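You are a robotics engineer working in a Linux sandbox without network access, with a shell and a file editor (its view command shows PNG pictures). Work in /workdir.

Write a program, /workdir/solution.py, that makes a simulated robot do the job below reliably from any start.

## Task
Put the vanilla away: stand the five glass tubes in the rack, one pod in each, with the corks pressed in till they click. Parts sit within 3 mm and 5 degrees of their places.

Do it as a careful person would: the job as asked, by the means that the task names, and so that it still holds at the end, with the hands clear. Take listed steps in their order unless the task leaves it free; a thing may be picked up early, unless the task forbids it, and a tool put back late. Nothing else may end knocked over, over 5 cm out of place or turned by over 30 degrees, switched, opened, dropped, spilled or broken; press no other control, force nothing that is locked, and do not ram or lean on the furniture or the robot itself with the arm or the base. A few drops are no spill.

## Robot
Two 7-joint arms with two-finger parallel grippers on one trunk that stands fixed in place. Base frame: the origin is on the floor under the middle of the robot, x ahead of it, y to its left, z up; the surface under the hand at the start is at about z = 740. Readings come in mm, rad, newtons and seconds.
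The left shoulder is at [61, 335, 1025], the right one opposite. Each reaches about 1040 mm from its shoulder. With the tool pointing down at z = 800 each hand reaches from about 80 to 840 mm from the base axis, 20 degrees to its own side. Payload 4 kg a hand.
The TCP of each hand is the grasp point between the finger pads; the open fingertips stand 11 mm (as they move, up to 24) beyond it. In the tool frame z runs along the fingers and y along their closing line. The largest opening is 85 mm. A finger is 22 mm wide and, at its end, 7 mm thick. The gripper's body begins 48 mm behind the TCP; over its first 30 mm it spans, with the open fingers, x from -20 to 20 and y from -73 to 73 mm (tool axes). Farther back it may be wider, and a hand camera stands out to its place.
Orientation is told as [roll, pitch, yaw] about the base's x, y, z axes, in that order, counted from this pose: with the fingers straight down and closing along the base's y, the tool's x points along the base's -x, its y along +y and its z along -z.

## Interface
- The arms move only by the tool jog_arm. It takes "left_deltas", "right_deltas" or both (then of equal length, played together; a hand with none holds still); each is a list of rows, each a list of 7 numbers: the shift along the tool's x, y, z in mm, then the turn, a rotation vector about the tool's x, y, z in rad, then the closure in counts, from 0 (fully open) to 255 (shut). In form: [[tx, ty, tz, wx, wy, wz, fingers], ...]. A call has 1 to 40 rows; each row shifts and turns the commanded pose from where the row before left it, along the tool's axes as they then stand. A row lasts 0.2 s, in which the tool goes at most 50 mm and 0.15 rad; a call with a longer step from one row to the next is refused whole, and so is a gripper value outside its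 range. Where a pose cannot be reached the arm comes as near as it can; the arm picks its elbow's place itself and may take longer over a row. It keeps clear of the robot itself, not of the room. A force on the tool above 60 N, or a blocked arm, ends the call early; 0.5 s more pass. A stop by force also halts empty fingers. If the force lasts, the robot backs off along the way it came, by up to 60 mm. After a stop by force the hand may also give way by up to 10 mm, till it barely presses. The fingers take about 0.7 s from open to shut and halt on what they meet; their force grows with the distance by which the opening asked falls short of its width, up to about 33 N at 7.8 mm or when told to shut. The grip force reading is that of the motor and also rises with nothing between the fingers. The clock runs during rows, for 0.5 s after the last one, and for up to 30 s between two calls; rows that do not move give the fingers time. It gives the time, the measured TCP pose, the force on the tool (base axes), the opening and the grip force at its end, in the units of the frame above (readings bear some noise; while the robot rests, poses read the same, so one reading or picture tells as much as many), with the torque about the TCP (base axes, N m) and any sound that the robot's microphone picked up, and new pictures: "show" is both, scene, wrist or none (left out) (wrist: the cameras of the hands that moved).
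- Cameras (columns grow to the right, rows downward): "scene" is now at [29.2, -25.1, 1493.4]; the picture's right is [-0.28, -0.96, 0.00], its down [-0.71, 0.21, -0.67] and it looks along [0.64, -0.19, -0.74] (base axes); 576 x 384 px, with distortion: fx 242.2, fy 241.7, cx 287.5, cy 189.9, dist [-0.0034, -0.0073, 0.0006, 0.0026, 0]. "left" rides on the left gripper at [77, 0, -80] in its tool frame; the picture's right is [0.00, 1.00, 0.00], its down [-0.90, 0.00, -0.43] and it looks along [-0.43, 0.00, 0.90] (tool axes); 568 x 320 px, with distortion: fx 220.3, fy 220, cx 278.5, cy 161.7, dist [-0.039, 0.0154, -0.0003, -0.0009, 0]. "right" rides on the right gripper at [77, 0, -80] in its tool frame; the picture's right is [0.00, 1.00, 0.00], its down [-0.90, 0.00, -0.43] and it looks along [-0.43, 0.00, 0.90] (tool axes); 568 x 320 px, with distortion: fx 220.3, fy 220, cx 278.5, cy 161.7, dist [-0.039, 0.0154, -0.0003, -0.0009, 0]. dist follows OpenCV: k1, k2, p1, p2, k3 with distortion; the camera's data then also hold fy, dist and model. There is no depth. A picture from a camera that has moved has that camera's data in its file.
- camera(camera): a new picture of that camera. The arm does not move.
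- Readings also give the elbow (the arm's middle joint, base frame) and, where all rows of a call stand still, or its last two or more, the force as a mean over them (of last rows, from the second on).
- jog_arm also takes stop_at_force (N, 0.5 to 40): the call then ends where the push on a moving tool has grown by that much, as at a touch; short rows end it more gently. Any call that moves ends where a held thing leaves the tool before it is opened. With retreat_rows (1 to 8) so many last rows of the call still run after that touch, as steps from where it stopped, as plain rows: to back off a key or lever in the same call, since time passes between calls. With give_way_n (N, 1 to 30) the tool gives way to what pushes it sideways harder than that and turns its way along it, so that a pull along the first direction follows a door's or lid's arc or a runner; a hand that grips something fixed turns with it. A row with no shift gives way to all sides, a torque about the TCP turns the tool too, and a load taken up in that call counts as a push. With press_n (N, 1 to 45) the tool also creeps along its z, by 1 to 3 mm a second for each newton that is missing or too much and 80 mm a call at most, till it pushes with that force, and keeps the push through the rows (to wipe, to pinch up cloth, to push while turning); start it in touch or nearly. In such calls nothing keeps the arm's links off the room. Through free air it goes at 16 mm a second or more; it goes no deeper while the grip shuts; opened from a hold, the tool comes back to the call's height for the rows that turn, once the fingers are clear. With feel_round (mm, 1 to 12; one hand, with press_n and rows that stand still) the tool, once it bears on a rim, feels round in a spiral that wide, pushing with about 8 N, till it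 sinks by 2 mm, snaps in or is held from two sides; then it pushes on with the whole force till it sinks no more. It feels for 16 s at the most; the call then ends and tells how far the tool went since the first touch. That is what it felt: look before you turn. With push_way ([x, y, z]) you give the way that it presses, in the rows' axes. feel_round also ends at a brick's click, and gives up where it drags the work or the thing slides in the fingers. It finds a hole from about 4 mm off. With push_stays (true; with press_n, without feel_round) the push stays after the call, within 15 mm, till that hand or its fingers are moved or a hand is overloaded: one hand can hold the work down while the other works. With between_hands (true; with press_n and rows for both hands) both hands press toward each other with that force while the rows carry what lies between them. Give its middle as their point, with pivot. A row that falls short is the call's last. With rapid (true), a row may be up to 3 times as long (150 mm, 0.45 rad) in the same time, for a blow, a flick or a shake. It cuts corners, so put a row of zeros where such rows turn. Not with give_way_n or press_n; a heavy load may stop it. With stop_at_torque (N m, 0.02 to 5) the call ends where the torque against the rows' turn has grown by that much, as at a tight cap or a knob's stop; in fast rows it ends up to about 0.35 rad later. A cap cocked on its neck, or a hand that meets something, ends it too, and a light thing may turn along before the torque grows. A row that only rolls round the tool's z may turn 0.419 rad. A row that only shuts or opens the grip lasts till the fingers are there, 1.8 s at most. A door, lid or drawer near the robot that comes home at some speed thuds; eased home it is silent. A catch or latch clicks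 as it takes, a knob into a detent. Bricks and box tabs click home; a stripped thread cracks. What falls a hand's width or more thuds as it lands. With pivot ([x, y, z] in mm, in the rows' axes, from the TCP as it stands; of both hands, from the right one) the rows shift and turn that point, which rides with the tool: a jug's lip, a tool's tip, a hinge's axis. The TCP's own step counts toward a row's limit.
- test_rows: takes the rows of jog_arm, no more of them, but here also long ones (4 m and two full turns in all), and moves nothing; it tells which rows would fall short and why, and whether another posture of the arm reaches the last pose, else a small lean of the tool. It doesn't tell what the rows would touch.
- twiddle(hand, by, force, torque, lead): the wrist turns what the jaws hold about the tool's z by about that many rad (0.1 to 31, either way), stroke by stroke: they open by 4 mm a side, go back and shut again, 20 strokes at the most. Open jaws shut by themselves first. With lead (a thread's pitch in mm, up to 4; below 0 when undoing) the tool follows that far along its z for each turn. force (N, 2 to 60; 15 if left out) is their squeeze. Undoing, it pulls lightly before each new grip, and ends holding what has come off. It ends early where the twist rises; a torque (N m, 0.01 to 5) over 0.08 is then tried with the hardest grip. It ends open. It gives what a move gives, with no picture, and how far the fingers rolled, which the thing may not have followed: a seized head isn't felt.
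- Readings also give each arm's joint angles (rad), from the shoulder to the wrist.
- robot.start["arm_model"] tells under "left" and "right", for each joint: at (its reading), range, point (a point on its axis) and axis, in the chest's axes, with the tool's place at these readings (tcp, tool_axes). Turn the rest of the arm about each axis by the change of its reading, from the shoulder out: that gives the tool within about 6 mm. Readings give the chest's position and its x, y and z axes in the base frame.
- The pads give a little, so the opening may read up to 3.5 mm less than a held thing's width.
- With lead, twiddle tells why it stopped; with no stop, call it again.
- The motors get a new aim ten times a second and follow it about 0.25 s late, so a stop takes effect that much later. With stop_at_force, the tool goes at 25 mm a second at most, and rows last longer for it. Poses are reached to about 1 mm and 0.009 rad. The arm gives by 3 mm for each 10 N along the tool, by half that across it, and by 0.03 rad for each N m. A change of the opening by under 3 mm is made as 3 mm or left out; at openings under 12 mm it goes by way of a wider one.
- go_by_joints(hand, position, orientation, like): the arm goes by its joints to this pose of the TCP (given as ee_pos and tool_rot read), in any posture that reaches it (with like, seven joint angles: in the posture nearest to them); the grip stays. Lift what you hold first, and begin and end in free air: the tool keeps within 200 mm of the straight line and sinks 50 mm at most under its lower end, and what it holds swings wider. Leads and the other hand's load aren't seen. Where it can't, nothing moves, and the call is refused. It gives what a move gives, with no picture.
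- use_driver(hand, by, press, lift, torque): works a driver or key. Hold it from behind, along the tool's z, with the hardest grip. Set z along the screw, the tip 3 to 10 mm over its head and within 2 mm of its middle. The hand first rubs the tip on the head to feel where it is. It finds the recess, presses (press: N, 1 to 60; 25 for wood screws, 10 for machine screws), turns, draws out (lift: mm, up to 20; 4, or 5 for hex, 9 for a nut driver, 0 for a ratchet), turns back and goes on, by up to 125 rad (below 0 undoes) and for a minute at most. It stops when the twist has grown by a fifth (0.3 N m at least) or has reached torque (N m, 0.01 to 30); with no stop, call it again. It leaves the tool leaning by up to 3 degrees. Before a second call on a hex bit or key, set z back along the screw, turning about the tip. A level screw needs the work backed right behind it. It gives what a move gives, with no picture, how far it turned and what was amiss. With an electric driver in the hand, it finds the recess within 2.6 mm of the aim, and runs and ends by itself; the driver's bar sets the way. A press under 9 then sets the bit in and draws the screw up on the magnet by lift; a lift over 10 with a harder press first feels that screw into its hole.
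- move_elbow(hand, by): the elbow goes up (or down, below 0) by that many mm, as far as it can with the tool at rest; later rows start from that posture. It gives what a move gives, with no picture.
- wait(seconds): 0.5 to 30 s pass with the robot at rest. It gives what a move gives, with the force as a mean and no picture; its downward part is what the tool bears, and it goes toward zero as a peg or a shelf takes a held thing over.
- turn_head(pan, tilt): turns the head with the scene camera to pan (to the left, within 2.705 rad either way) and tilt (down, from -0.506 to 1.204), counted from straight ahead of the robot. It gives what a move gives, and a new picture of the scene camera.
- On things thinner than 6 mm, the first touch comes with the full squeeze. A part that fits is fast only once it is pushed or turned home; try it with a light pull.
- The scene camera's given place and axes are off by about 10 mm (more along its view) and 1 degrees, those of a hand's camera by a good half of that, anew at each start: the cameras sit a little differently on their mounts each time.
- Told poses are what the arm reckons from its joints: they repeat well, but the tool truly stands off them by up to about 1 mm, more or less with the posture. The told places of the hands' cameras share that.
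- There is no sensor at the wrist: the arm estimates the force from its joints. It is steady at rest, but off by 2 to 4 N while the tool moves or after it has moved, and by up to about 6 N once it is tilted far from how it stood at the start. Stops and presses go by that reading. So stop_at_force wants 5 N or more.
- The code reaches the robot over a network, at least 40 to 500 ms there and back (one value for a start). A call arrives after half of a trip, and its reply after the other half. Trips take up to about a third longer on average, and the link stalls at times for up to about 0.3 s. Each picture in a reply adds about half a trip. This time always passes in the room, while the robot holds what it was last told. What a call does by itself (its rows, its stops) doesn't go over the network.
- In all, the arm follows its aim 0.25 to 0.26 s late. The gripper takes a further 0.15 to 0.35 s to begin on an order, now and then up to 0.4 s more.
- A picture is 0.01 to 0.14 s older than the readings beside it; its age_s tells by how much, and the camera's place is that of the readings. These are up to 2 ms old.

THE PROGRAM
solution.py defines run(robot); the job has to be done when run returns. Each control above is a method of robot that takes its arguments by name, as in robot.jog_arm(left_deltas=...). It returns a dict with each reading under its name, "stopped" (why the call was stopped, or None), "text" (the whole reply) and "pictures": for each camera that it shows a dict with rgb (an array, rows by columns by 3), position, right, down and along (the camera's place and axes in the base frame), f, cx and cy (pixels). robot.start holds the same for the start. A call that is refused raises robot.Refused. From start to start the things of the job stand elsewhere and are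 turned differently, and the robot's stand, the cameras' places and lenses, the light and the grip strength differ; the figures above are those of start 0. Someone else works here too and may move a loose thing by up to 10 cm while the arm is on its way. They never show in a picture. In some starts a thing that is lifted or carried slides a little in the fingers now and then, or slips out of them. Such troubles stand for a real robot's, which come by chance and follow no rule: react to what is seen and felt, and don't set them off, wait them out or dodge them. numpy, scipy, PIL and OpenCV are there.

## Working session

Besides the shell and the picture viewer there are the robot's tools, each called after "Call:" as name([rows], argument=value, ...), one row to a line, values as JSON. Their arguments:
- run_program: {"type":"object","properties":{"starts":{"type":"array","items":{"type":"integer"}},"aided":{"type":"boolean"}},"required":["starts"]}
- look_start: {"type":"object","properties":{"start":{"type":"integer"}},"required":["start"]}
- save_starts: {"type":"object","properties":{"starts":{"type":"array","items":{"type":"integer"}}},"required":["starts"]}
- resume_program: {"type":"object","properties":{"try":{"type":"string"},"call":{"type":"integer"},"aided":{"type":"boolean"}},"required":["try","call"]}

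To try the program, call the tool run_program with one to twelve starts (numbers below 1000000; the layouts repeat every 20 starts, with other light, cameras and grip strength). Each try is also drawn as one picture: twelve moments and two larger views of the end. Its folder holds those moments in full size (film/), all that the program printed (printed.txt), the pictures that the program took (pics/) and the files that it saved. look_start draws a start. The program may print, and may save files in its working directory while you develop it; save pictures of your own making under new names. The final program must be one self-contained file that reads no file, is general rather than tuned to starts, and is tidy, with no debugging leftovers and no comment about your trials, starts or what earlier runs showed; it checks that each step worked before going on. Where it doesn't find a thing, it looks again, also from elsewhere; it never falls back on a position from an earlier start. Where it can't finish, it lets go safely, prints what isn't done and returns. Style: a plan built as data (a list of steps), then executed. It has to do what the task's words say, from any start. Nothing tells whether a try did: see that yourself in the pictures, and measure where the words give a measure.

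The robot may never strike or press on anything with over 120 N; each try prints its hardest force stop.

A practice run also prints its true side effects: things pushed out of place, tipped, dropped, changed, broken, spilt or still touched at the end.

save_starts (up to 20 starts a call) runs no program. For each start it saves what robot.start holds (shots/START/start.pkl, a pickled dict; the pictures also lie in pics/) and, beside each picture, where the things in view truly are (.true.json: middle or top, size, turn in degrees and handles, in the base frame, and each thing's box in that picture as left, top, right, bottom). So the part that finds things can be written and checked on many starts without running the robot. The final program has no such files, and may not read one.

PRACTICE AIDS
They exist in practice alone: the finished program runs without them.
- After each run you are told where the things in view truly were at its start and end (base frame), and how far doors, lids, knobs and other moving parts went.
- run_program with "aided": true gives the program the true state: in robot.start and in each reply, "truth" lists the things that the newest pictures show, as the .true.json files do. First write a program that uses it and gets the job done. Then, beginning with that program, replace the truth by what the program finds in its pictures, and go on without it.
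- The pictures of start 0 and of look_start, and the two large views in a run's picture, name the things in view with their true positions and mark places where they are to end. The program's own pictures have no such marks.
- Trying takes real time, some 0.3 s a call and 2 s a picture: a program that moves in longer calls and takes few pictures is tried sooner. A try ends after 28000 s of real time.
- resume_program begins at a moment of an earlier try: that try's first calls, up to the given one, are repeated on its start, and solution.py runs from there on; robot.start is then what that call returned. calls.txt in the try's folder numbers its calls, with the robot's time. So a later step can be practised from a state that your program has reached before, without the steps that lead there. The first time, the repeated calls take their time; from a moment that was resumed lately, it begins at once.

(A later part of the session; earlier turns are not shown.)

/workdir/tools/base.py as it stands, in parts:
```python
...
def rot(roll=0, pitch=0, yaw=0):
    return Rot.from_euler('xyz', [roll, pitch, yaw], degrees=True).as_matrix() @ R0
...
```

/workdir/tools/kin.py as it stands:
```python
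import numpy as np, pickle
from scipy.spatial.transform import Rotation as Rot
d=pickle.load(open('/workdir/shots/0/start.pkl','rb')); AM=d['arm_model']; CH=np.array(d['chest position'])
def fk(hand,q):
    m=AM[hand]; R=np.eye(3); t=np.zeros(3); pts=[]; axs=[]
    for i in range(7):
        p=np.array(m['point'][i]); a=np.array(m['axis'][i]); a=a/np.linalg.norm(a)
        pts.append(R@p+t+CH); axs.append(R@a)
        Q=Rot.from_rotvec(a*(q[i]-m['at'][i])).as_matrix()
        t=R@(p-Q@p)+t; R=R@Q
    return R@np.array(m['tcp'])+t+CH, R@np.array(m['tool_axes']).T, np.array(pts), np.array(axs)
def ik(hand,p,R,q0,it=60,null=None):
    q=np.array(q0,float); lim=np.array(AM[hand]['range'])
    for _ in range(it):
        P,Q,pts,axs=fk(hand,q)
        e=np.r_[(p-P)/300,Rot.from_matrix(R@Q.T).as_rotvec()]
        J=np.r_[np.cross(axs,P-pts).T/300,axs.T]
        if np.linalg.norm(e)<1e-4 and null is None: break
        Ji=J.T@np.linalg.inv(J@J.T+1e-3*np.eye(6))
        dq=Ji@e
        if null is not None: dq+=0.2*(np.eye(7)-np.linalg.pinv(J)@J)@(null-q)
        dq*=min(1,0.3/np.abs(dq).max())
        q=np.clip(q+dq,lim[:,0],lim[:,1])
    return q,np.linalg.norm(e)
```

View /workdir/out/a.png

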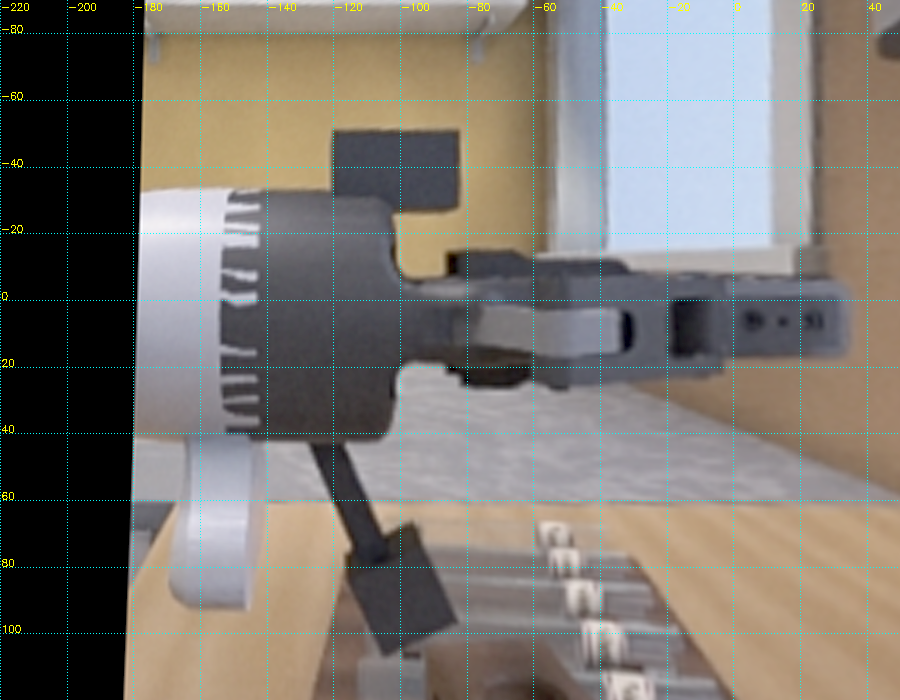

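```bash
cd /workdir; cat > tools/k1.py <<'E'
import sys; sys.path.insert(0,'tools')
from kin import *
from base import rot
S=np.array([60,330,1025.])
def analytic(p,R,sw):
    # left arm, ideal model; swivel 0 = elbow up, + = outward
    W=p-R[:,2]*310; d=W-S; D=np.linalg.norm(d); n=d/D
    if D>735 or D<244: return None
    a=(421**2-314**2+D*D)/2/D; r=np.sqrt(421**2-a*a)
    up=np.array([0,0,1.])-n*n[2]; up/=np.linalg.norm(up); out=np.cross(up,n)
    E=S+n*a+r*(up*np.cos(sw)+out*np.sin(sw))
    u=(E-S)/421; f=(W-E)/314
    q1=-np.arctan2(u[1],u[0]); q2=np.arccos(u[2]); a2=np.array([np.sin(q1),np.cos(q1),0])
    a4=np.cross(u,f); q4=np.arcsin(min(1,np.linalg.norm(a4))); q4=np.arccos(u@f); a4/=np.linalg.norm(a4)
    q3=np.arctan2(np.cross(a2,a4)@u,a2@a4)
    z=R[:,2]; a6=np.cross(f,z); a6/=np.linalg.norm(a6); q6=np.arccos(f@z)
    q5=np.arctan2(np.cross(a4,a6)@f,a4@a6)
    y=-R[:,1]; q7=np.arctan2(np.cross(a6,y)@z,a6@y)
    return np.array([q1,q2,q3,q4,q5,q6,q7]),E
if __name__=='__main__':
  print(analytic(np.array([442.3,124.6,1086.4]),rot(),.35))
  for p in [(573,142,870),(600,0,870),(620,-190,870)]:
    for az in (15,0,-25,-55):
        print(p,az)
        for sw in (0,30,60,90,120):
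            r=analytic(np.array(p,float),rot(pitch=-80,yaw=az),np.radians(sw))
            if r: print('   ',sw,r[0].round(2),r[1].round())
E
python3 tools/k1.py
```

```text
(array([-0.04499871,  0.369429  , -0.80596604,  1.37882629,  0.26417914,
        1.50323961,  2.3972843 ]), array([ 211.86206573,  336.83821351, 1417.59667832]))
(573, 142, 870) 15
    0 [ 0.89  1.04  0.    2.16  2.    1.42 -0.06] [ 290.   48. 1237.]
    30 [ 0.48  1.15 -0.55  2.16  2.14  1.87  0.19] [ 401.  154. 1198.]
    60 [ 0.19  1.41 -1.    2.16  2.45  2.26  0.57] [ 468.  249. 1090.]
    90 [ 0.05  1.77 -1.36  2.16  3.06  2.46  1.25] [473. 309. 944.]
    120 [ 0.04  2.14 -1.72  2.16 -2.55  2.33  1.98] [413. 316. 797.]
(573, 142, 870) 0
    0 [ 0.74  1.08  0.    2.36  2.42  1.62 -0.2 ] [ 335.   81. 1224.]
    30 [ 0.32  1.18 -0.53  2.36  2.54  1.94  0.22] [ 429.  207. 1185.]
    60 [ 0.03  1.45 -0.96  2.36  2.82  2.18  0.76] [ 478.  318. 1077.]
    90 [-0.13  1.8  -1.31  2.36 -3.03  2.24  1.41] [466. 385. 930.]
    120 [-0.17  2.19 -1.65  2.36 -2.66  2.08  2.01] [399. 390. 782.]
(573, 142, 870) -25
    0 [ 0.24  1.12 -0.    2.47 -2.95  1.84  0.09] [ 428.  238. 1207.]
    30 [-0.16  1.22 -0.51  2.47 -2.87  1.71  0.6 ] [ 451.  394. 1168.]
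    60 [-0.46  1.48 -0.93  2.47 -2.86  1.57  1.11] [ 436.  516. 1062.]
    90 [-0.63  1.83 -1.27  2.47 -2.93  1.44  1.62] [388. 571. 917.]
    120 [-0.69  2.21 -1.6   2.47 -3.05  1.35  2.14] [319. 545. 772.]
(573, 142, 870) -55
    0 [-0.18  1.04  0.    2.16 -2.01  1.42  0.06] [ 418.  396. 1237.]
    30 [-0.59  1.15 -0.55  2.16 -1.98  0.96  0.28] [ 379.  544. 1198.]
    60 [-0.87  1.42 -1.    2.16 -2.13  0.5   0.64] [ 327.  649. 1090.]
    90 [-1.02  1.77 -1.36  2.16  2.93  0.24  2.04] [277. 681. 943.]
    120 [-1.03  2.14 -1.72  2.16  2.07  0.59  3.08] [242. 633. 797.]
(600, 0, 870) 15
    0 [1.03 1.09 0.   1.72 1.78 1.31 0.33] [ 252.   10. 1220.]
    30 [ 0.68  1.18 -0.56  1.72  2.05  1.74  0.48] [ 363.   85. 1185.]
    60 [ 0.44  1.42 -1.03  1.72  2.42  2.09  0.77] [ 437.  153. 1089.]
    90 [ 0.33  1.73 -1.44  1.72  2.99  2.28  1.27] [453. 196. 958.]
    120 [ 0.35  2.06 -1.85  1.72 -2.66  2.21  1.84] [408. 201. 826.]
(600, 0, 870) 0
    0 [ 0.95  1.05 -0.    1.97  2.17  1.32  0.11] [ 271.   33. 1235.]
    30 [ 0.56  1.15 -0.56  1.97  2.34  1.7   0.41] [ 385.  125. 1197.]
    60 [ 0.3   1.41 -1.02  1.97  2.65  2.    0.82] [ 457.  208. 1093.]
    90 [ 0.17  1.75 -1.4   1.97  3.11  2.13  1.35] [469. 260. 952.]
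    120 [ 0.18  2.11 -1.78  1.97 -2.71  2.03  1.9 ] [416. 266. 810.]
(600, 0, 870) -25
    0 [ 0.65  1.05  0.    2.2   2.93  1.5  -0.02] [ 350.  109. 1236.]
    30 [ 0.24  1.15 -0.55  2.2   3.02  1.59  0.48] [ 433.  239. 1197.]
    60 [-0.04  1.42 -0.99  2.2   3.14  1.62  1.  ] [ 476.  349. 1089.]
    90 [-0.19  1.77 -1.35  2.2  -3.03  1.59  1.51] [465. 409. 941.]
    120 [-0.21  2.15 -1.7   2.2  -2.93  1.51  2.02] [404. 403. 794.]
(600, 0, 870) -55
    0 [ 0.22  1.04 -0.    2.07 -2.39  1.37 -0.02] [ 415.  252. 1238.]
    30 [-0.19  1.15 -0.56  2.07 -2.38  1.03  0.37] [ 437.  401. 1199.]
    60 [-0.46  1.41 -1.01  2.07 -2.57  0.71  0.88] [ 432.  515. 1093.]
    90 [-0.6   1.76 -1.38  2.07 -3.1   0.54  1.71] [402. 562. 948.]
    120 [-0.6   2.13 -1.75  2.07  2.61  0.67  2.58] [356. 531. 803.]
(620, -190, 870) 15
    0 [1.15 1.34 0.   0.9  1.53 1.34 0.91] [ 226.  -45. 1120.]
    30 [ 0.96  1.39 -0.53  0.9   1.98  1.6   0.96] [ 296.  -10. 1100.]
    60 [ 0.83  1.53 -1.03  0.9   2.46  1.8   1.12] [ 345.   21. 1043.]
    90 [ 0.77  1.71 -1.51  0.9   2.98  1.91  1.36] [360.  40. 965.]
    120 [ 0.81  1.9  -2.01  0.9  -2.76  1.88  1.64] [336.  43. 888.]
(620, -190, 870) 0
    0 [ 1.12  1.2  -0.    1.3   1.84  1.16  0.62] [ 233.  -23. 1177.]
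    30 [ 0.84  1.27 -0.54  1.3   2.19  1.49  0.78] [ 328.   29. 1148.]
    60 [ 0.65  1.46 -1.03  1.3   2.58  1.74  1.04] [ 393.   77. 1070.]
    90 [ 0.57  1.72 -1.48  1.3   3.04  1.86  1.39] [411. 106. 963.]
    120 [ 0.61  1.98 -1.94  1.3  -2.76  1.81  1.76] [377. 110. 856.]
(620, -190, 870) -25
    0 [0.94 1.09 0.   1.69 2.57 1.09 0.19] [ 279.   27. 1218.]
    30 [ 0.6   1.18 -0.56  1.69  2.7   1.31  0.61] [ 383.  111. 1183.]
    60 [ 0.36  1.42 -1.03  1.69  2.9   1.46  1.03] [ 450.  184. 1088.]
    90 [ 0.25  1.73 -1.44  1.69 -3.14  1.51  1.47] [463. 227. 958.]
    120 [ 0.28  2.06 -1.86  1.69 -2.89  1.45  1.91] [418. 229. 828.]
(620, -190, 870) -55
    0 [ 0.61  1.08  0.    1.74 -2.75  1.1  -0.12] [ 365.  116. 1222.]
    30 [ 0.26  1.18 -0.56  1.74 -2.75  0.92  0.37] [ 436.  232. 1187.]
    60 [ 0.01  1.42 -1.03  1.74 -2.87  0.77  0.94] [ 476.  325. 1090.]
    90 [-0.1   1.73 -1.43  1.74 -3.1   0.7   1.61] [473. 371. 957.]
    120 [-0.07  2.07 -1.85  1.74  2.92  0.74  2.3 ] [429. 358. 825.]
```

```bash
cd /workdir; cat > tools/k2.py <<'E'
import sys; sys.path.insert(0,'tools')
from k1 import *
def wrap(a): return (a+np.pi)%(2*np.pi)-np.pi
def sol(p,R,sw,flip):
    q=analytic(np.array(p,float),R,np.radians(sw))[0]
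    if flip: q[4]=wrap(q[4]+np.pi); q[6]=wrap(q[6]+np.pi); q[5]*=-1
    return q
F=np.diag([-1,-1,1.])
for a,b in [((670,160,860),(603,-150,960)),((600,470,860),(573,142,960)),((720,260,860),(650,-30,960))]:
  for az in (-20,-45):
    qa=sol(a,rot()@F,30,0); qb=sol(b,rot(pitch=-90,yaw=az)@F,30,1)
    print(a,b,az,qa.round(2),qb.round(2))
    for t in np.linspace(0,1,7):
        P,R,pts,_=fk('left',qa+(qb-qa)*t); print('   ',P.round(),R[:,2].round(2),'tip',(P-100*R[:,0]+12*R[:,2]).round())
E
python3 tools/k2.py
```

```text
(670, 160, 860) (603, -150, 960) -20 [ 0.03  1.   -0.62  0.98  0.53  1.3  -0.56] [ 0.59  1.09 -0.59  1.83 -0.47 -1.56  0.59]
    [666. 161. 866.] [ 0.  0. -1.] tip [566. 161. 854.]
    [674.  -8. 843.] [ 0.16 -0.33 -0.93] tip [581.   9. 808.]
    [ 663. -143.  856.] [ 0.29 -0.59 -0.75] tip [ 583. -128.  797.]
    [ 651. -223.  885.] [ 0.45 -0.72 -0.53] tip [ 586. -223.  807.]
    [ 642. -245.  913.] [ 0.63 -0.7  -0.33] tip [ 599. -258.  823.]
    [ 629. -214.  936.] [ 0.81 -0.56 -0.17] tip [ 612. -231.  838.]
    [ 600. -148.  966.] [ 0.94 -0.34  0.  ] tip [ 611. -152.  866.]
(670, 160, 860) (603, -150, 960) -45 [ 0.03  1.   -0.62  0.98  0.53  1.3  -0.56] [ 0.27  1.07 -0.6   1.95  0.18 -1.27  0.47]
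    [666. 161. 866.] [ 0.  0. -1.] tip [566. 161. 854.]
    [685.  54. 831.] [ 0.17 -0.23 -0.96] tip [592.  73. 797.]
    [684. -45. 823.] [ 0.3  -0.46 -0.84] tip [605. -18. 766.]
    [ 669. -120.  840.] [ 0.41 -0.63 -0.66] tip [609. -97. 762.]
    [ 648. -164.  874.] [ 0.51 -0.74 -0.44] tip [ 609. -152.  781.]
    [ 625. -172.  917.] [ 0.61 -0.76 -0.22] tip [ 609. -173.  818.]
    [ 599. -148.  966.] [ 0.71 -0.71 -0.  ] tip [ 608. -157.  866.]
(600, 470, 860) (573, 142, 960) -20 [-0.62  0.85 -0.7   1.36  0.56  1.14 -0.15] [-0.07  1.12 -0.57  2.53  0.14 -1.92  0.56]
    [594. 468. 866.] [-0.  0. -1.] tip [494. 468. 854.]
    [652. 340. 814.] [ 0.25 -0.2  -0.95] tip [561. 357. 774.]
    [673. 221. 801.] [ 0.45 -0.39 -0.8 ] tip [599. 239. 736.]
    [667. 136. 820.] [ 0.61 -0.52 -0.6 ] tip [613. 147. 735.]
    [644.  98. 857.] [ 0.75 -0.54 -0.38] tip [611.  97. 762.]
    [611. 103. 906.] [ 0.86 -0.47 -0.18] tip [600.  97. 806.]
    [569. 142. 966.] [ 0.94 -0.34  0.  ] tip [580. 138. 866.]
(600, 470, 860) (573, 142, 960) -45 [-0.62  0.85 -0.7   1.36  0.56  1.14 -0.15] [-0.55  1.06 -0.59  2.34  0.9  -1.25  0.44]
    [594. 468. 866.] [-0.  0. -1.] tip [494. 468. 854.]
    [639. 423. 817.] [ 0.21 -0.07 -0.97] tip [546. 442. 782.]
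    [664. 359. 792.] [ 0.4  -0.21 -0.89] tip [587. 391. 736.]
    [667. 284. 794.] [ 0.54 -0.38 -0.75] tip [611. 320. 719.]
    [648. 213. 827.] [ 0.63 -0.56 -0.54] tip [615. 242. 737.]
    [612. 160. 887.] [ 0.68 -0.68 -0.28] tip [601. 173. 788.]
    [569. 141. 966.] [ 0.71 -0.71 -0.  ] tip [577. 132. 866.]
(720, 260, 860) (650, -30, 960) -20 [-0.08  1.07 -0.59  0.79  0.52  1.39 -0.33] [ 0.29  1.06 -0.6   2.03 -0.23 -1.57  0.53]
    [716. 260. 866.] [-0.  0. -1.] tip [616. 260. 854.]
    [750. 117. 832.] [ 0.22 -0.26 -0.94] tip [659. 134. 793.]
    [753.  -7. 833.] [ 0.39 -0.49 -0.78] tip [676.  10. 769.]
    [739. -87. 855.] [ 0.54 -0.61 -0.58] tip [680. -81. 774.]
    [ 717. -112.  887.] [ 0.7  -0.62 -0.37] tip [ 680. -118.  794.]
    [688. -88. 922.] [ 0.84 -0.51 -0.18] tip [674. -99. 823.]
    [646. -28. 966.] [ 0.94 -0.34  0.  ] tip [657. -32. 866.]
(720, 260, 860) (650, -30, 960) -45 [-0.08  1.07 -0.59  0.79  0.52  1.39 -0.33] [-0.05  1.06 -0.6   2.02  0.48 -1.19  0.39]
    [716. 260. 866.] [-0.  0. -1.] tip [616. 260. 854.]
    [757. 190. 825.] [ 0.22 -0.14 -0.97] tip [664. 208. 789.]
    [772. 114. 808.] [ 0.39 -0.31 -0.87] tip [695. 142. 749.]
    [764.  43. 817.] [ 0.52 -0.49 -0.71] tip [708.  72. 738.]
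    [736. -10. 849.] [ 0.6  -0.63 -0.49] tip [701.  11. 757.]
    [694. -36. 902.] [ 0.66 -0.71 -0.25] tip [682. -29. 802.]
    [646. -29. 966.] [ 0.71 -0.71 -0.  ] tip [654. -38. 866.]
```

```bash
cd /workdir; cat > tools/core.py <<'E'
import math, pickle
import numpy as np
import cv2
from scipy.spatial.transform import Rotation as Rot

UP = np.array([0.0, 0.0, 1.0])
TOOL_REST = np.diag([-1.0, 1.0, -1.0])
SHOULDER = np.array([60.0, 330.0, 1025.0])
UPPER_ARM, FOREARM, HAND_LENGTH = 421.0, 314.0, 310.0
MIRROR = np.diag([1.0, -1.0, 1.0])
def unit(v): return np.asarray(v, float) / np.linalg.norm(v)
def heading(deg): return np.array([math.cos(math.radians(deg)), math.sin(math.radians(deg)), 0.0])
def turn(axis, deg): return Rot.from_rotvec(unit(axis) * math.radians(deg)).as_matrix()
def axes(az, tilt, roll=0):
    t = math.radians(tilt); h = heading(az)
    z = h * math.sin(t) - UP * math.cos(t); x = h * math.cos(t) + UP * math.sin(t)
    return np.column_stack([x, np.cross(z, x), z]) @ turn(UP, roll)
def wrap(a): return (a + np.pi) % (2 * np.pi) - np.pi
def ry(a): c, s = math.cos(a), math.sin(a); return np.array([[c, 0, s], [0, 1, 0], [-s, 0, c]])
def rz(a): c, s = math.cos(a), math.sin(a); return np.array([[c, -s, 0], [s, c, 0], [0, 0, 1]])
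def forward(side, q):
    R = rz(-q[0]) @ ry(q[1]) @ rz(q[2]); E = SHOULDER + UPPER_ARM * R[:, 2]
    R = R @ ry(q[3]); W = E + FOREARM * R[:, 2]
    R = R @ rz(q[4]) @ ry(q[5]) @ rz(q[6] + np.pi); P = W + HAND_LENGTH * R[:, 2]
    if side == 'right': return MIRROR @ P, MIRROR @ R @ MIRROR, MIRROR @ E, MIRROR @ W
    return P, R, E, W
def posture(side, p, R, raised, swivel=30):
    if side == 'right': p, R = MIRROR @ p, MIRROR @ R @ MIRROR
    z = R[:, 2]; W = p - z * HAND_LENGTH; D = np.linalg.norm(W - SHOULDER); n = (W - SHOULDER) / D
    if not 250 < D < 730: return None
    a = (UPPER_ARM**2 - FOREARM**2 + D * D) / 2 / D
    up = unit(UP - n * n[2]); s = math.radians(swivel)
    E = SHOULDER + n * a + math.sqrt(UPPER_ARM**2 - a * a) * (up * math.cos(s) + np.cross(up, n) * math.sin(s))
    u = unit(E - SHOULDER); f = unit(W - E); sign = -1 if raised else 1
    a2 = unit(np.cross(UP, u)); a4 = unit(np.cross(u, f)); a6 = sign * unit(np.cross(f, z))
    ang = lambda a, b, n: math.atan2(np.cross(a, b) @ n, a @ b)
    return np.array([-math.atan2(u[1], u[0]), math.acos(u[2]), ang(a2, a4, u), math.acos(u @ f), ang(a4, a6, f), sign * math.acos(f @ z), ang(a6, -R[:, 1], z)])
def place_joints(side, q, p):
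    q = q.copy()
    for _ in range(20):
        P = forward(side, q)[0]
        if np.linalg.norm(p - P) < 1: break
        J = np.column_stack([(forward(side, q + 1e-3 * np.eye(7)[i])[0] - P) * 1e3 for i in (0, 1, 3)])
        q[[0, 1, 3]] += np.clip(np.linalg.solve(J.T @ J + 100 * np.eye(3), J.T @ (p - P)), -.2, .2)
    return q

class Arm:
    def __init__(s, robot, side):
        s.robot, s.side, s.rep, s.closure = robot, side, robot.start, 0
        s.aim = s.pose(); s.verbose = True
    def read(s, k): return s.rep[s.side + '_' + k]
    def pose(s): return np.array(s.read('ee_pos'), float), Rot.from_euler('xyz', s.read('tool_rot')).as_matrix() @ TOOL_REST
    def log(s, what):
        p, R = s.pose()
        extra = {k: v for k, v in s.rep.items() if not k.startswith(('left', 'right', 'chest', 'head')) and k not in ('text', 'truth', 'pictures', 'stopped', 'time_s')}
        print(s.rep['time_s'], s.side[0], what, p, 'err', (p - s.aim[0]).round(1), '%.3f' % np.linalg.norm(Rot.from_matrix(R.T @ s.aim[1]).as_rotvec()), 'w', s.read('width'), s.read('grasp_force'), 'F', s.read('wrist_force'), np.round(s.read('joint angles'), 2).tolist(), s.rep['stopped'] or '', extra or '')
    def jog(s, rows, **kw):
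        s.rep = s.robot.jog_arm(**{s.side + '_deltas': [[float(v) for v in r] for r in rows]}, **kw)
    def line(s, p, R=None, step=40, **kw):
        p0, R0 = s.aim; R = R0 if R is None else R; p = np.array(p, float)
        rv = Rot.from_matrix(R0.T @ R).as_rotvec()
        n = max(1, math.ceil(max(np.linalg.norm(p - p0) / step, np.linalg.norm(rv[:2]) / .1, np.linalg.norm(rv) / .14)))
        rows = [[*((R0 @ Rot.from_rotvec(rv * i / n).as_matrix()).T @ (p - p0) / n), *(rv / n), s.closure] for i in range(n)]
        s.jog(rows, **kw); s.aim = (p, R); s.log('line')
        if s.rep['stopped'] or np.linalg.norm(s.pose()[0] - p) > 4: s.aim = s.pose()
    def open_to(s, w):
        s.closure = int(round(255 * (1 - w / 85))); s.jog([[0] * 6 + [s.closure]]); s.log('grip')
    def by_joints(s, p, R, q):
        s.rep = s.robot.go_by_joints(hand=s.side, position=[float(v) for v in p], orientation=[float(v) for v in Rot.from_matrix(R @ TOOL_REST).as_euler('xyz')], like=[float(v) for v in q])
        s.aim = (np.array(p, float), R); s.log('joints')
    def swing(s, p, R, raised, n=3):
        p = np.array(p, float)
        q0 = np.array(s.read('joint angles')); q1 = posture(s.side, p, R, raised); p0 = s.pose()[0]
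        for i in range(1, n):
            q = place_joints(s.side, q0 + (q1 - q0) * i / n, p0 + (p - p0) * i / n)
            s.by_joints(*forward(s.side, q)[:2], q)
        s.by_joints(p, R, q1)
E
cat tools/core.py > solution.py; cat >> solution.py <<'E'
def run(robot):
    np.set_printoptions(suppress=True)
    L, Rr = Arm(robot, 'left'), Arm(robot, 'right')
    def things(name):
        T = robot.camera(camera='scene')['truth'] if name is None else robot.wait(seconds=0.5)['truth']
        return [t for t in T if name in t['name']]
    def held(A, name, tag):
        p, R = A.pose()
        T = [t for t in A.rep['truth'] if name in t['name']]
        t = min(T, key=lambda t: np.linalg.norm(t['centre'] - p))
        print('   HELD', name, tag, (R.T @ (t['centre'] - p)).round(1), t['centre'], t['yaw'], t['tilt'], t['size'], t['foot_top_z'], len(T))
    def holes():
        r = things('rack')[0]; u = heading(r['yaw'] + 180)
        return [np.array([*r['centre'][:2], 828]) + u * 48 * k for k in range(-2, 3)], r['yaw'] + 90
    L.swing([560, 300, 950], axes(0, 0), False, 1); Rr.swing([520, -380, 950], axes(0, 0), False, 1)
    G = 14
    for A, name, sgn, grab, opening in ((L, 'glass', 1, 25, 38), (Rr, 'pod', -1, 27, 24)):
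        for k in range(5):
            t = min([t for t in things(name) if t['centre'][2] < 780], key=lambda t: sgn * t['centre'][1])
            az = t['yaw'] + 90; R = axes(az, 0)
            g = np.array(t['centre']) + heading(az) * grab + UP * (G + .5)
            A.closure = int(255 * (1 - opening / 85))
            A.swing(g + UP * 110, R, False, 3 if k else 1); A.open_to(opening)
            t = min([t for t in things(name) if t['centre'][2] < 780], key=lambda t: sgn * t['centre'][1])
            az = t['yaw'] + 90; R = axes(az, 0)
            g = np.array(t['centre']) + heading(az) * grab + UP * (G + .5)
            A.line(g + UP * 25, R); A.line(g, stop_at_force=10); A.open_to(0); held(A, name, 'grip')
            A.line(g + UP * 40); held(A, name, 'lift')
            top = 960 if sgn > 0 else 1040
            A.line([g[0] - 30, g[1], top]); held(A, name, 'up')
            H, n = holes(); h = H[k if sgn > 0 else 4 - k]; R = axes(n - sgn * 45, 90); p = h - R[:, 2] * G
            A.swing([p[0], p[1], top], R, True); held(A, name, 'swung')
            H, n = holes(); h = H[k if sgn > 0 else 4 - k]; p = h - R[:, 2] * G
            if sgn > 0:
                A.line([p[0], p[1], 940]); held(A, name, 'over')
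                if k == 1: robot.camera(camera=A.side)
                A.line([p[0], p[1], 860], stop_at_force=8, step=10); held(A, name, 'in')
                A.open_to(34)
            else:
                A.line([p[0], p[1], 1020]); held(A, name, 'over')
                if k == 1: robot.camera(camera=A.side)
                A.line([p[0], p[1], 943], stop_at_force=8, step=10); held(A, name, 'in')
                A.open_to(24)
            held(A, name, 'let go')
            A.line(A.aim[0] - R[:, 2] * 45); A.line([*A.aim[0][:2], 990]); held(A, name, 'away')
        A.swing([520, sgn * 380, 1000], axes(0, 0), False)
    A = Rr
    for k in range(5):
        t = min([t for t in things('cork') if t['centre'][2] < 800], key=lambda t: t['centre'][0])
        c = np.array(t['centre']); H, n = holes()
        R = axes(20, 15, 90 if c[0] > H[2][0] - 60 else 0)
        if c[0] > H[2][0] - 60: R = axes(0, 0, 90)
        g = c + UP * 6.5 - R[:, 2] * G
        A.swing([g[0], g[1], 1000], R, False, 1); A.open_to(42)
        A.line(g + UP * 30); A.line(g, stop_at_force=10); A.open_to(0); held(A, 'cork', 'grip')
        A.line([g[0], g[1], 980]); held(A, 'cork', 'up')
        tb = sorted(things('glass'), key=lambda t: -t['centre'][1])[k]
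        p = np.array([*tb['centre'][:2], 918 + 19.5]) - R[:, 2] * G
        A.line([p[0], p[1], 980]); A.line(p + UP * 4); held(A, 'cork', 'over')
        if k == 1: robot.camera(camera=A.side)
        A.line(p - UP * 20, stop_at_force=6, step=2); held(A, 'cork', 'touch'); print(A.rep['text'])
        for i in range(6):
            A.line(A.aim[0] - UP * 2); held(A, 'cork', 'press')
            if 'click' in A.rep['text']: print(A.rep['text']); break
        A.open_to(36); A.line([*A.aim[0][:2], 1000]); held(A, 'cork', 'away')
    print(A.rep['truth'])
E
```

```text
(no output)
```

Call:
run_program(starts=[0], aided=true)

```text
start 0: the program crashed; ended at 465 s after 228 calls; force stops 1, the hardest at 80 N; side effects: vanilla cork is still touched; picture: runs/005_start0/film.png
truly, at the start (base frame, mm): tube rack middle [603.0, -55.0, 784.0], turned -84.0 degrees; glass tube middle [656.0, 382.0, 766.0], turned -97.0 degrees; whole vanilla pod middle [652.0, -252.0, 764.0], turned -91.0 degrees; glass tube middle [649.0, 326.0, 766.0], turned -97.0 degrees; whole vanilla pod middle [651.0, -300.0, 764.0], turned -91.0 degrees; glass tube middle [642.0, 271.0, 766.0], turned -97.0 degrees; whole vanilla pod middle [651.0, -348.0, 764.0], turned -91.0 degrees; glass tube middle [634.0, 215.0, 766.0], turned -97.0 degrees; whole vanilla pod middle [651.0, -396.0, 764.0], turned -91.0 degrees; glass tube middle [627.0, 160.0, 766.0], turned -97.0 degrees; whole vanilla pod middle [650.0, -444.0, 764.0], turned -91.0 degrees; cork stopper middle [472.0, -213.0, 753.0], turned -22.0 degrees; cork stopper middle [427.0, -360.0, 753.0], turned 18.0 degrees; cork stopper middle [653.0, -523.0, 753.0], turned 52.0 degrees; cork stopper middle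 [482.0, -162.0, 753.0], turned -1.0 degrees; cork stopper middle [448.0, -276.0, 753.0], turned 121.0 degrees
truly, at the end (base frame, mm): tube rack middle [778.0, -130.0, 785.0], turned -141.0 degrees; glass tube middle [888.0, -122.0, 787.0], turned -155.0 degrees; whole vanilla pod middle [883.0, -115.0, 781.0], turned 40.0 degrees; glass tube middle [855.0, -149.0, 777.0], turned -121.0 degrees; whole vanilla pod middle [807.0, -102.0, 821.0], turned -71.0 degrees; glass tube middle [817.0, -178.0, 777.0], turned -120.0 degrees; whole vanilla pod middle [812.0, -120.0, 783.0], turned -66.0 degrees; glass tube middle [781.0, -208.0, 777.0], turned -118.0 degrees; whole vanilla pod middle [776.0, -139.0, 780.0], turned -62.0 degrees; glass tube middle [743.0, -237.0, 778.0], turned -117.0 degrees; whole vanilla pod middle [738.0, -174.0, 779.0], turned -48.0 degrees; cork stopper middle [472.0, -213.0, 753.0], turned -22.0 degrees; cork stopper middle [817.0, -157.0, 959.0], turned 18.0 degrees; cork stopper middle [653.0, -523.0, 753.0], turned 52.0 degrees; cork stopper middle [482.0, -162.0, 753.0], turned -1.0 degrees; cork stopper middle [448.0, -276.0, 753.0], turned 121.0 degrees
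, 1.99, 0.4, 0.91, 0.05]  {'stops so far': '1, the hardest at 80 N'}
454.0 r line [ 423.8 -361.5  802.8] err [ 0.2 -0.3 -0.2] 0.005 w 41.9 0.1 F [-1.2, -0.9, 3.0] [-0.66, 0.56, -0.6, 2.32, 1.03, 0.2, -0.49]  {'stops so far': '1, the hardest at 80 N'}
455.8 r line [ 424.  -361.3  772.4] err [ 0.4 -0.1 -0.6] 0.004 w 41.9 0.0 F [-1.1, 0.2, 2.1] [-0.37, 0.59, -0.21, 2.35, 1.15, -0.02, -0.6]  {'stops so far': '1, the hardest at 80 N'}
457.2 r grip [ 423.9 -361.2  772.3] err [ 0.3  0.  -0.7] 0.004 w 26.7 32.6 F [-1.1, 0.1, 2.1] [-0.37, 0.59, -0.21, 2.35, 1.15, -0.02, -0.6]  {'stops so far': '1, the hardest at 80 N'}
   HELD cork grip [-1.6 -0.  18.5] [427.0, -360.0, 754.0] 18.0 0 [27.0, 27.0, 27.0] [740.0, 767.0] 5
459.4 r line [ 422.7 -361.3  979.7] err [-0.9 -0.1 -0.3] 0.002 w 26.7 32.4 F [-0.7, -0.5, 2.0] [-1.36, 0.37, -1.46, 2.04, 0.39, 0.84, 0.07]  {'stops so far': '1, the hardest at 80 N'}
   HELD cork up [-1.4 -0.1 19. ] [426.0, -360.0, 961.0] 18.0 0 [27.0, 27.0, 27.0] [947.0, 974.0] 5
464.0 r line [ 811.3 -159.8  979. ] err [-73.3 -36.6  -1. ] 0.005 w 26.7 32.6 F [-0.6, -0.4, 1.6] [0.2, 1.22, -0.82, 0.03, 0.78, 1.64, 0.12]  {'stops so far': '1, the hardest at 80 N'}
464.8 r line [ 813.6 -158.4  978.3] err [-71.  -35.2  23.3] 0.008 w 26.7 32.5 F [-1.0, -0.7, 1.4] [0.2, 1.22, -0.82, 0.06, 0.78, 1.61, 0.1]  {'stops so far': '1, the hardest at 80 N'}
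   HELD cork over [-1.6 -0.2 19.6] [817.0, -157.0, 959.0] 18.0 0 [27.0, 27.0, 27.0] [946.0, 973.0] 5
Traceback (most recent call last):
  File "solution.py", line 138, in run
    A.line(p - UP * 20, stop_at_force=6, step=2); held(A, 'cork', 'touch'); print(A.rep['text'])
    ~~~~~~^^^^^^^^^^^^^^^^^^^^^^^^^^^^^^^^^^^^^^
  File "solution.py", line 64, in line
    s.jog(rows, **kw); s.aim = (p, R); s.log('line')
    ~~~~~^^^^^^^^^^^^
  File "solution.py", line 58, in jog
    s.rep = s.robot.jog_arm(**{s.side + '_deltas': [[float(v) for v in r] for r in rows]}, **kw)
            ~~~~~~~~~~~~~~~^^^^^^^^^^^^^^^^^^^^^^^^^^^^^^^^^^^^^^^^^^^^^^^^^^^^^^^^^^^^^^^^^^^^^
Refused: the rows must be a list of 1 to 40 entries
```

```bash
cd /workdir; D=runs/005_start0; cut -c1-200 $D/printed.txt | head -28; echo ...; grep -n -B12 -A3 -m1 'stops so far' $D/printed.txt | cut -c1-400; grep -E 'HELD' $D/printed.txt | grep -E 'over|away' | cut -c1-140
```

```text
9.2 l joints [559.9 300.5 949.5] err [-0.1  0.5 -0.5] 0.005 w 85.1 0.1 F [0.5, -1.1, 0.5] [-0.38, 0.65, -0.76, 1.44, 0.46, 1.23, -0.43]  
17.8 r joints [ 520.4 -380.3  949.6] err [ 0.4 -0.3 -0.4] 0.005 w 85.1 0.1 F [0.3, -0.2, 2.3] [-0.63, 0.6, -0.84, 1.57, 0.46, 1.19, -0.3]  
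20.7 l joints [651.9 156.7 890. ] err [ 0.1 -0.3 -0.5] 0.004 w 85.1 0.1 F [2.3, -0.4, 0.1] [0.01, 0.96, -0.68, 1.02, 0.56, 1.33, -0.47]  
22.3 l grip [651.8 156.8 890.4] err [-0.  -0.2 -0.1] 0.004 w 38.3 0.0 F [2.2, -0.7, 0.3] [0.01, 0.96, -0.68, 1.02, 0.56, 1.33, -0.47]  
24.5 l line [651.8 157.  805.6] err [-0.   0.   0.1] 0.004 w 38.3 0.0 F [0.8, 0.4, 1.2] [0.02, 1.04, -0.62, 1.12, 0.59, 1.15, -0.51]  
26.1 l line [651.9 157.  780.1] err [ 0.1  0.  -0.4] 0.004 w 38.3 0.0 F [0.0, 0.1, 1.4] [0.02, 1.07, -0.61, 1.13, 0.6, 1.1, -0.52]  
27.5 l grip [651.8 156.8 780. ] err [-0.  -0.2 -0.5] 0.004 w 23.8 33.1 F [0.0, -0.4, 1.2] [0.02, 1.07, -0.61, 1.13, 0.6, 1.1, -0.52]  
   HELD glass grip [-25.   -0.1  13.9] [627.0, 160.0, 766.0] -97.0 90 [24.0, 23.0, 160.0] [755.0, 778.0] 5
28.3 l line [651.7 157.4 820.1] err [-0.1  0.4 -0.4] 0.004 w 23.8 32.8 F [1.6, -0.1, -1.2] [0.01, 1.03, -0.65, 1.11, 0.6, 1.18, -0.51]  
   HELD glass lift [-25.   -0.4  14.1] [627.0, 161.0, 806.0] -97.0 90 [24.0, 23.0, 160.0] [795.0, 818.0] 5
29.6 l line [622.  156.9 960.3] err [ 0.2 -0.1  0.3] 0.003 w 23.8 33.1 F [1.1, -1.2, -0.5] [-0.0, 0.83, -0.71, 1.04, 0.51, 1.43, -0.48]  
   HELD glass up [-25.3  -1.   13.3] [597.0, 161.0, 947.0] -97.0 90 [24.0, 23.0, 160.0] [935.0, 958.0] 5
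34.2 l joints [615.5  57.7 960.5] err [0.1 0.3 0.3] 0.004 w 23.8 32.2 F [1.7, -0.1, 0.6] [-0.07, 0.59, -0.65, 1.63, 0.33, 0.5, -0.13]  
37.6 l joints [608.8 -41.9 960.1] err [ 0.   0.2 -0. ] 0.005 w 23.8 32.9 F [0.3, -2.3, 1.3] [0.01, 0.7, -0.61, 1.97, 0.23, -0.43, 0.14]  
solution.py:109: UserWarning: Gimbal lock detected. Setting third angle to zero since it is not possible to uniquely determine all angles.
  A.swing([p[0], p[1], top], R, True); held(A, name, 'swung')
41.1 l joints [ 602.  -141.5  959.2] err [-0.2  0.2 -0.8] 0.000 w 23.8 32.5 F [2.2, -0.5, 3.9] [0.35, 1.07, -0.56, 1.96, 0.03, -1.37, 0.48]  
   HELD glass swung [-25.2  -0.9  14.7] [614.0, -150.0, 934.0] -128.0 0 [24.0, 23.0, 160.0] [854.0, 1014.0] 5
42.9 l line [ 602.  -141.3  940. ] err [-0.2  0.4  0. ] 0.000 w 23.8 33.0 F [1.5, -0.5, 4.3] [0.36, 1.12, -0.55, 1.95, 0.05, -1.41, 0.48]  
   HELD glass over [-25.   -0.8  14.8] [614.0, -150.0, 915.0] -128.0 0 [24.0, 23.0, 160.0] [835.0, 995.0] 5
46.7 l line [ 601.9 -141.4  862.9] err [-0.3  0.3  2.9] 0.000 w 23.8 32.8 F [0.7, 1.2, 8.4] [0.4, 1.3, -0.48, 1.87, 0.13, -1.5, 0.46]  
   HELD glass in [-24.9  -0.9  14.8] [614.0, -150.0, 838.0] -127.0 0 [24.0, 23.0, 160.0] [758.0, 918.0] 5
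48.1 l grip [ 602.  -141.4  862.8] err [-0.2  0.3  2.8] 0.000 w 34.3 0.0 F [1.8, 0.2, 4.8] [0.4, 1.3, -0.48, 1.87, 0.13, -1.5, 0.46]  
   HELD glass let go [-24.8  -0.9  14.7] [614.0, -150.0, 838.0] -127.0 0 [24.0, 23.0, 160.0] [758.0, 918.0] 5
49.1 l line [ 567.8 -113.4  860.8] err [ 0.6 -0.1  0.8] 0.001 w 34.3 0.0 F [1.2, -1.9, 2.4] [0.39, 1.31, -0.47, 2.01, 0.15, -1.64, 0.47]  
50.5 l line [ 567.2 -113.5  990.1] err [ 0.  -0.2  0.1] 0.000 w 34.3 0.1 F [1.5, -1.4, 4.2] [0.33, 0.98, -0.59, 2.12, -0.01, -1.44, 0.48]  
   HELD glass away [-152.1   -1.1   59.3] [614.0, -150.0, 838.0] -127.0 0 [24.0, 23.0, 160.0] [758.0, 918.0] 5
55.0 l joints [597.6  -5.1 956.7] err [-0.1 -0.1 -0.2] 0.006 w 34.3 0.0 F [1.7, -0.9, 2.4] [-0.03, 0.66, -0.6, 2.08, 0.18, -0.52, 0.19]  
...
146-   HELD pod over [-26.7  -0.3  14.4] [593.0, 41.0, 993.0] -39.0 1 [9.0, 5.0, 134.0] [926.0, 1060.0] 5
147-258.8 r line [583.7  29.1 942.8] err [-0.5 -0.5 -0.2] 0.002 w 7.6 32.7 F [-3.0, 0.3, 4.6] [-0.09, 1.13, -0.6, 2.14, 0.61, -1.28, 0.46]  
148-   HELD pod in [-26.8  -1.   14.4] [592.0, 41.0, 916.0] -39.0 1 [9.0, 5.0, 134.0] [849.0, 983.0] 5
149-259.9 r grip [583.7  29.1 943. ] err [-0.5 -0.5  0. ] 0.001 w 24.1 0.0 F [-3.0, 0.2, 4.7] [-0.09, 1.13, -0.6, 2.14, 0.61, -1.28, 0.46]  
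150-   HELD pod let go [-114.     3.2   14. ] [595.0, 38.0, 829.0] -41.0 4 [9.0, 5.0, 134.0] [762.0, 896.0] 5
151-260.9 r line [555.8  -6.2 943.5] err [-0.  -0.8  0.5] 0.000 w 24.1 0.1 F [-2.1, -0.5, 4.7] [-0.16, 1.12, -0.58, 2.26, 0.68, -1.35, 0.49]  
152-261.9 r line [555.5  -4.8 990.1] err [-0.3  0.6  0.1] 0.000 w 24.1 0.1 F [-2.3, -1.4, 4.4] [-0.19, 0.99, -0.63, 2.29, 0.62, -1.28, 0.43]  
153-   HELD pod away [-161.1    3.7   58.1] [595.0, 38.0, 829.0] -41.0 4 [9.0, 5.0, 134.0] [762.0, 896.0] 5
154-266.2 r joints [ 596.  -103.8  956.4] err [-0.3 -0.4  0.1] 0.003 w 24.1 0.0 F [-1.3, 0.3, 3.3] [-0.31, 0.58, -0.62, 2.14, 0.61, -0.41, 0.15]  
155-269.5 r joints [ 642.3 -190.6  954.9] err [ 5.2 11.3 32.5] 0.067 w 25.7 4.8 F [-6.5, 6.4, 45.2] [-0.3, 0.56, -0.68, 1.72, 0.5, 0.44, -0.03]  
156-272.8 r joints [ 686.  -312.   914.4] err [  8.  -11.5  25.9] 0.057 w 24.4 0.1 F [4.4, -14.0, 32.2] [-0.26, 0.93, -0.68, 0.99, 0.52, 1.33, -0.35]  
157-273.5 r grip [ 686.1 -312.2  914.2] err [  8.1 -11.7  25.7] 0.055 w 24.4 0.0 F [4.3, -14.2, 32.0] [-0.25, 0.93, -0.67, 0.99, 0.52, 1.33, -0.35]  
158:275.6 r line [ 698.  -325.5  901.1] err [ 20.  -25.   97.6] 0.112 w 24.1 0.0 F [-0.3, -0.8, 2.0] [-0.29, 0.94, -0.66, 1.0, 0.48, 1.26, -0.33] stopped in row 3 (right hand): the force on the tool passed its limit at 80 N (the readings are from after the stop); the commanded pose is now the measured one {'heard': 'thud', 'stops so far': '1, the hardest at 80 N', 'stopped in row 3 (right hand)': 
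159-281.3 r line [ 679.9 -305.5  783.7] err [ 1.9 -5.   5.2] 0.023 w 24.4 0.5 F [-1.0, -1.8, 11.0] [-0.26, 1.02, -0.59, 1.24, 0.56, 0.95, -0.45]  {'stops so far': '1, the hardest at 80 N'}
160-282.5 r grip [ 680.  -300.4  784.6] err [0.1 5.1 0.9] 0.008 w 7.9 32.7 F [-2.0, 2.5, 11.9] [-0.26, 1.03, -0.59, 1.23, 0.56, 0.96, -0.45]  {'stops so far': '1, the hardest at 80 N'}
161-   HELD pod grip [-30.5  -0.5  17.5] [651.0, -297.0, 765.0] -95.0 89 [9.0, 5.0, 134.0] [761.0, 769.0] 5
   HELD glass over [-25.   -0.8  14.8] [614.0, -150.0, 915.0] -128.0 0 [24.0, 23.0, 160.0] [835.0, 995.0] 5
   HELD glass away [-152.1   -1.1   59.3] [614.0, -150.0, 838.0] -127.0 0 [24.0, 23.0, 160.0] [758.0, 918.0] 5
   HELD glass over [-24.6  -0.4  15. ] [609.0, -103.0, 915.0] -128.0 0 [24.0, 23.0, 160.0] [835.0, 995.0] 5
   HELD glass away [-152.1   -1.2   59.3] [609.0, -102.0, 838.0] -128.0 0 [24.0, 23.0, 160.0] [758.0, 918.0] 5
   HELD glass over [-25.5  -0.5  14.8] [604.0, -55.0, 915.0] -128.0 0 [24.0, 23.0, 160.0] [835.0, 995.0] 5
   HELD glass away [-152.2   -0.6   59.7] [604.0, -55.0, 838.0] -128.0 0 [24.0, 23.0, 160.0] [758.0, 918.0] 5
   HELD glass over [-24.7  -0.6  14.7] [599.0, -7.0, 915.0] -128.0 0 [24.0, 23.0, 160.0] [834.0, 995.0] 5
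   HELD glass away [-152.    -1.1   60.3] [599.0, -7.0, 838.0] -128.0 0 [24.0, 23.0, 160.0] [758.0, 918.0] 5
   HELD glass over [-24.6  -1.3  15.2] [595.0, 41.0, 915.0] -126.0 0 [24.0, 23.0, 160.0] [835.0, 995.0] 5
   HELD glass away [-152.    -0.8   59.6] [594.0, 41.0, 838.0] -126.0 0 [24.0, 23.0, 160.0] [758.0, 918.0] 5
   HELD pod over [-26.7  -0.3  14.4] [593.0, 41.0, 993.0] -39.0 1 [9.0, 5.0, 134.0] [926.0, 1060.0] 5
   HELD pod away [-161.1    3.7   58.1] [595.0, 38.0, 829.0] -41.0 4 [9.0, 5.0, 134.0] [762.0, 896.0] 5
   HELD pod over [-30.4  -0.3  18.8] [820.0, -100.0, 990.0] -100.0 1 [9.0, 5.0, 134.0] [923.0, 1057.0] 5
   HELD pod away [-168.8    3.1   51.2] [807.0, -102.0, 821.0] -72.0 50 [9.0, 5.0, 134.0] [776.0, 866.0] 5
   HELD pod over [-25.9  -0.8  14.3] [778.0, -129.0, 994.0] -96.0 1 [9.0, 5.0, 134.0] [927.0, 1061.0] 5
   HELD pod away [-169.4  -31.    85.1] [807.0, -102.0, 821.0] -71.0 50 [9.0, 5.0, 134.0] [776.0, 866.0] 5
   HELD pod over [-27.4  -0.1  14.5] [741.0, -160.0, 993.0] -96.0 1 [9.0, 5.0, 134.0] [926.0, 1060.0] 5
   HELD pod away [-168.3  -64.5  119.7] [807.0, -102.0, 821.0] -71.0 50 [9.0, 5.0, 134.0] [776.0, 866.0] 5
   HELD pod over [-27.3   0.1  14.2] [704.0, -190.0, 993.0] -95.0 1 [9.0, 5.0, 134.0] [926.0, 1060.0] 5
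   HELD pod away [-211.2  -19.2   92. ] [738.0, -174.0, 779.0] -48.0 55 [9.0, 5.0, 134.0] [737.0, 820.0] 5
   HELD cork over [-1.6 -0.2 19.6] [817.0, -157.0, 959.0] 18.0 0 [27.0, 27.0, 27.0] [946.0, 973.0] 5
```

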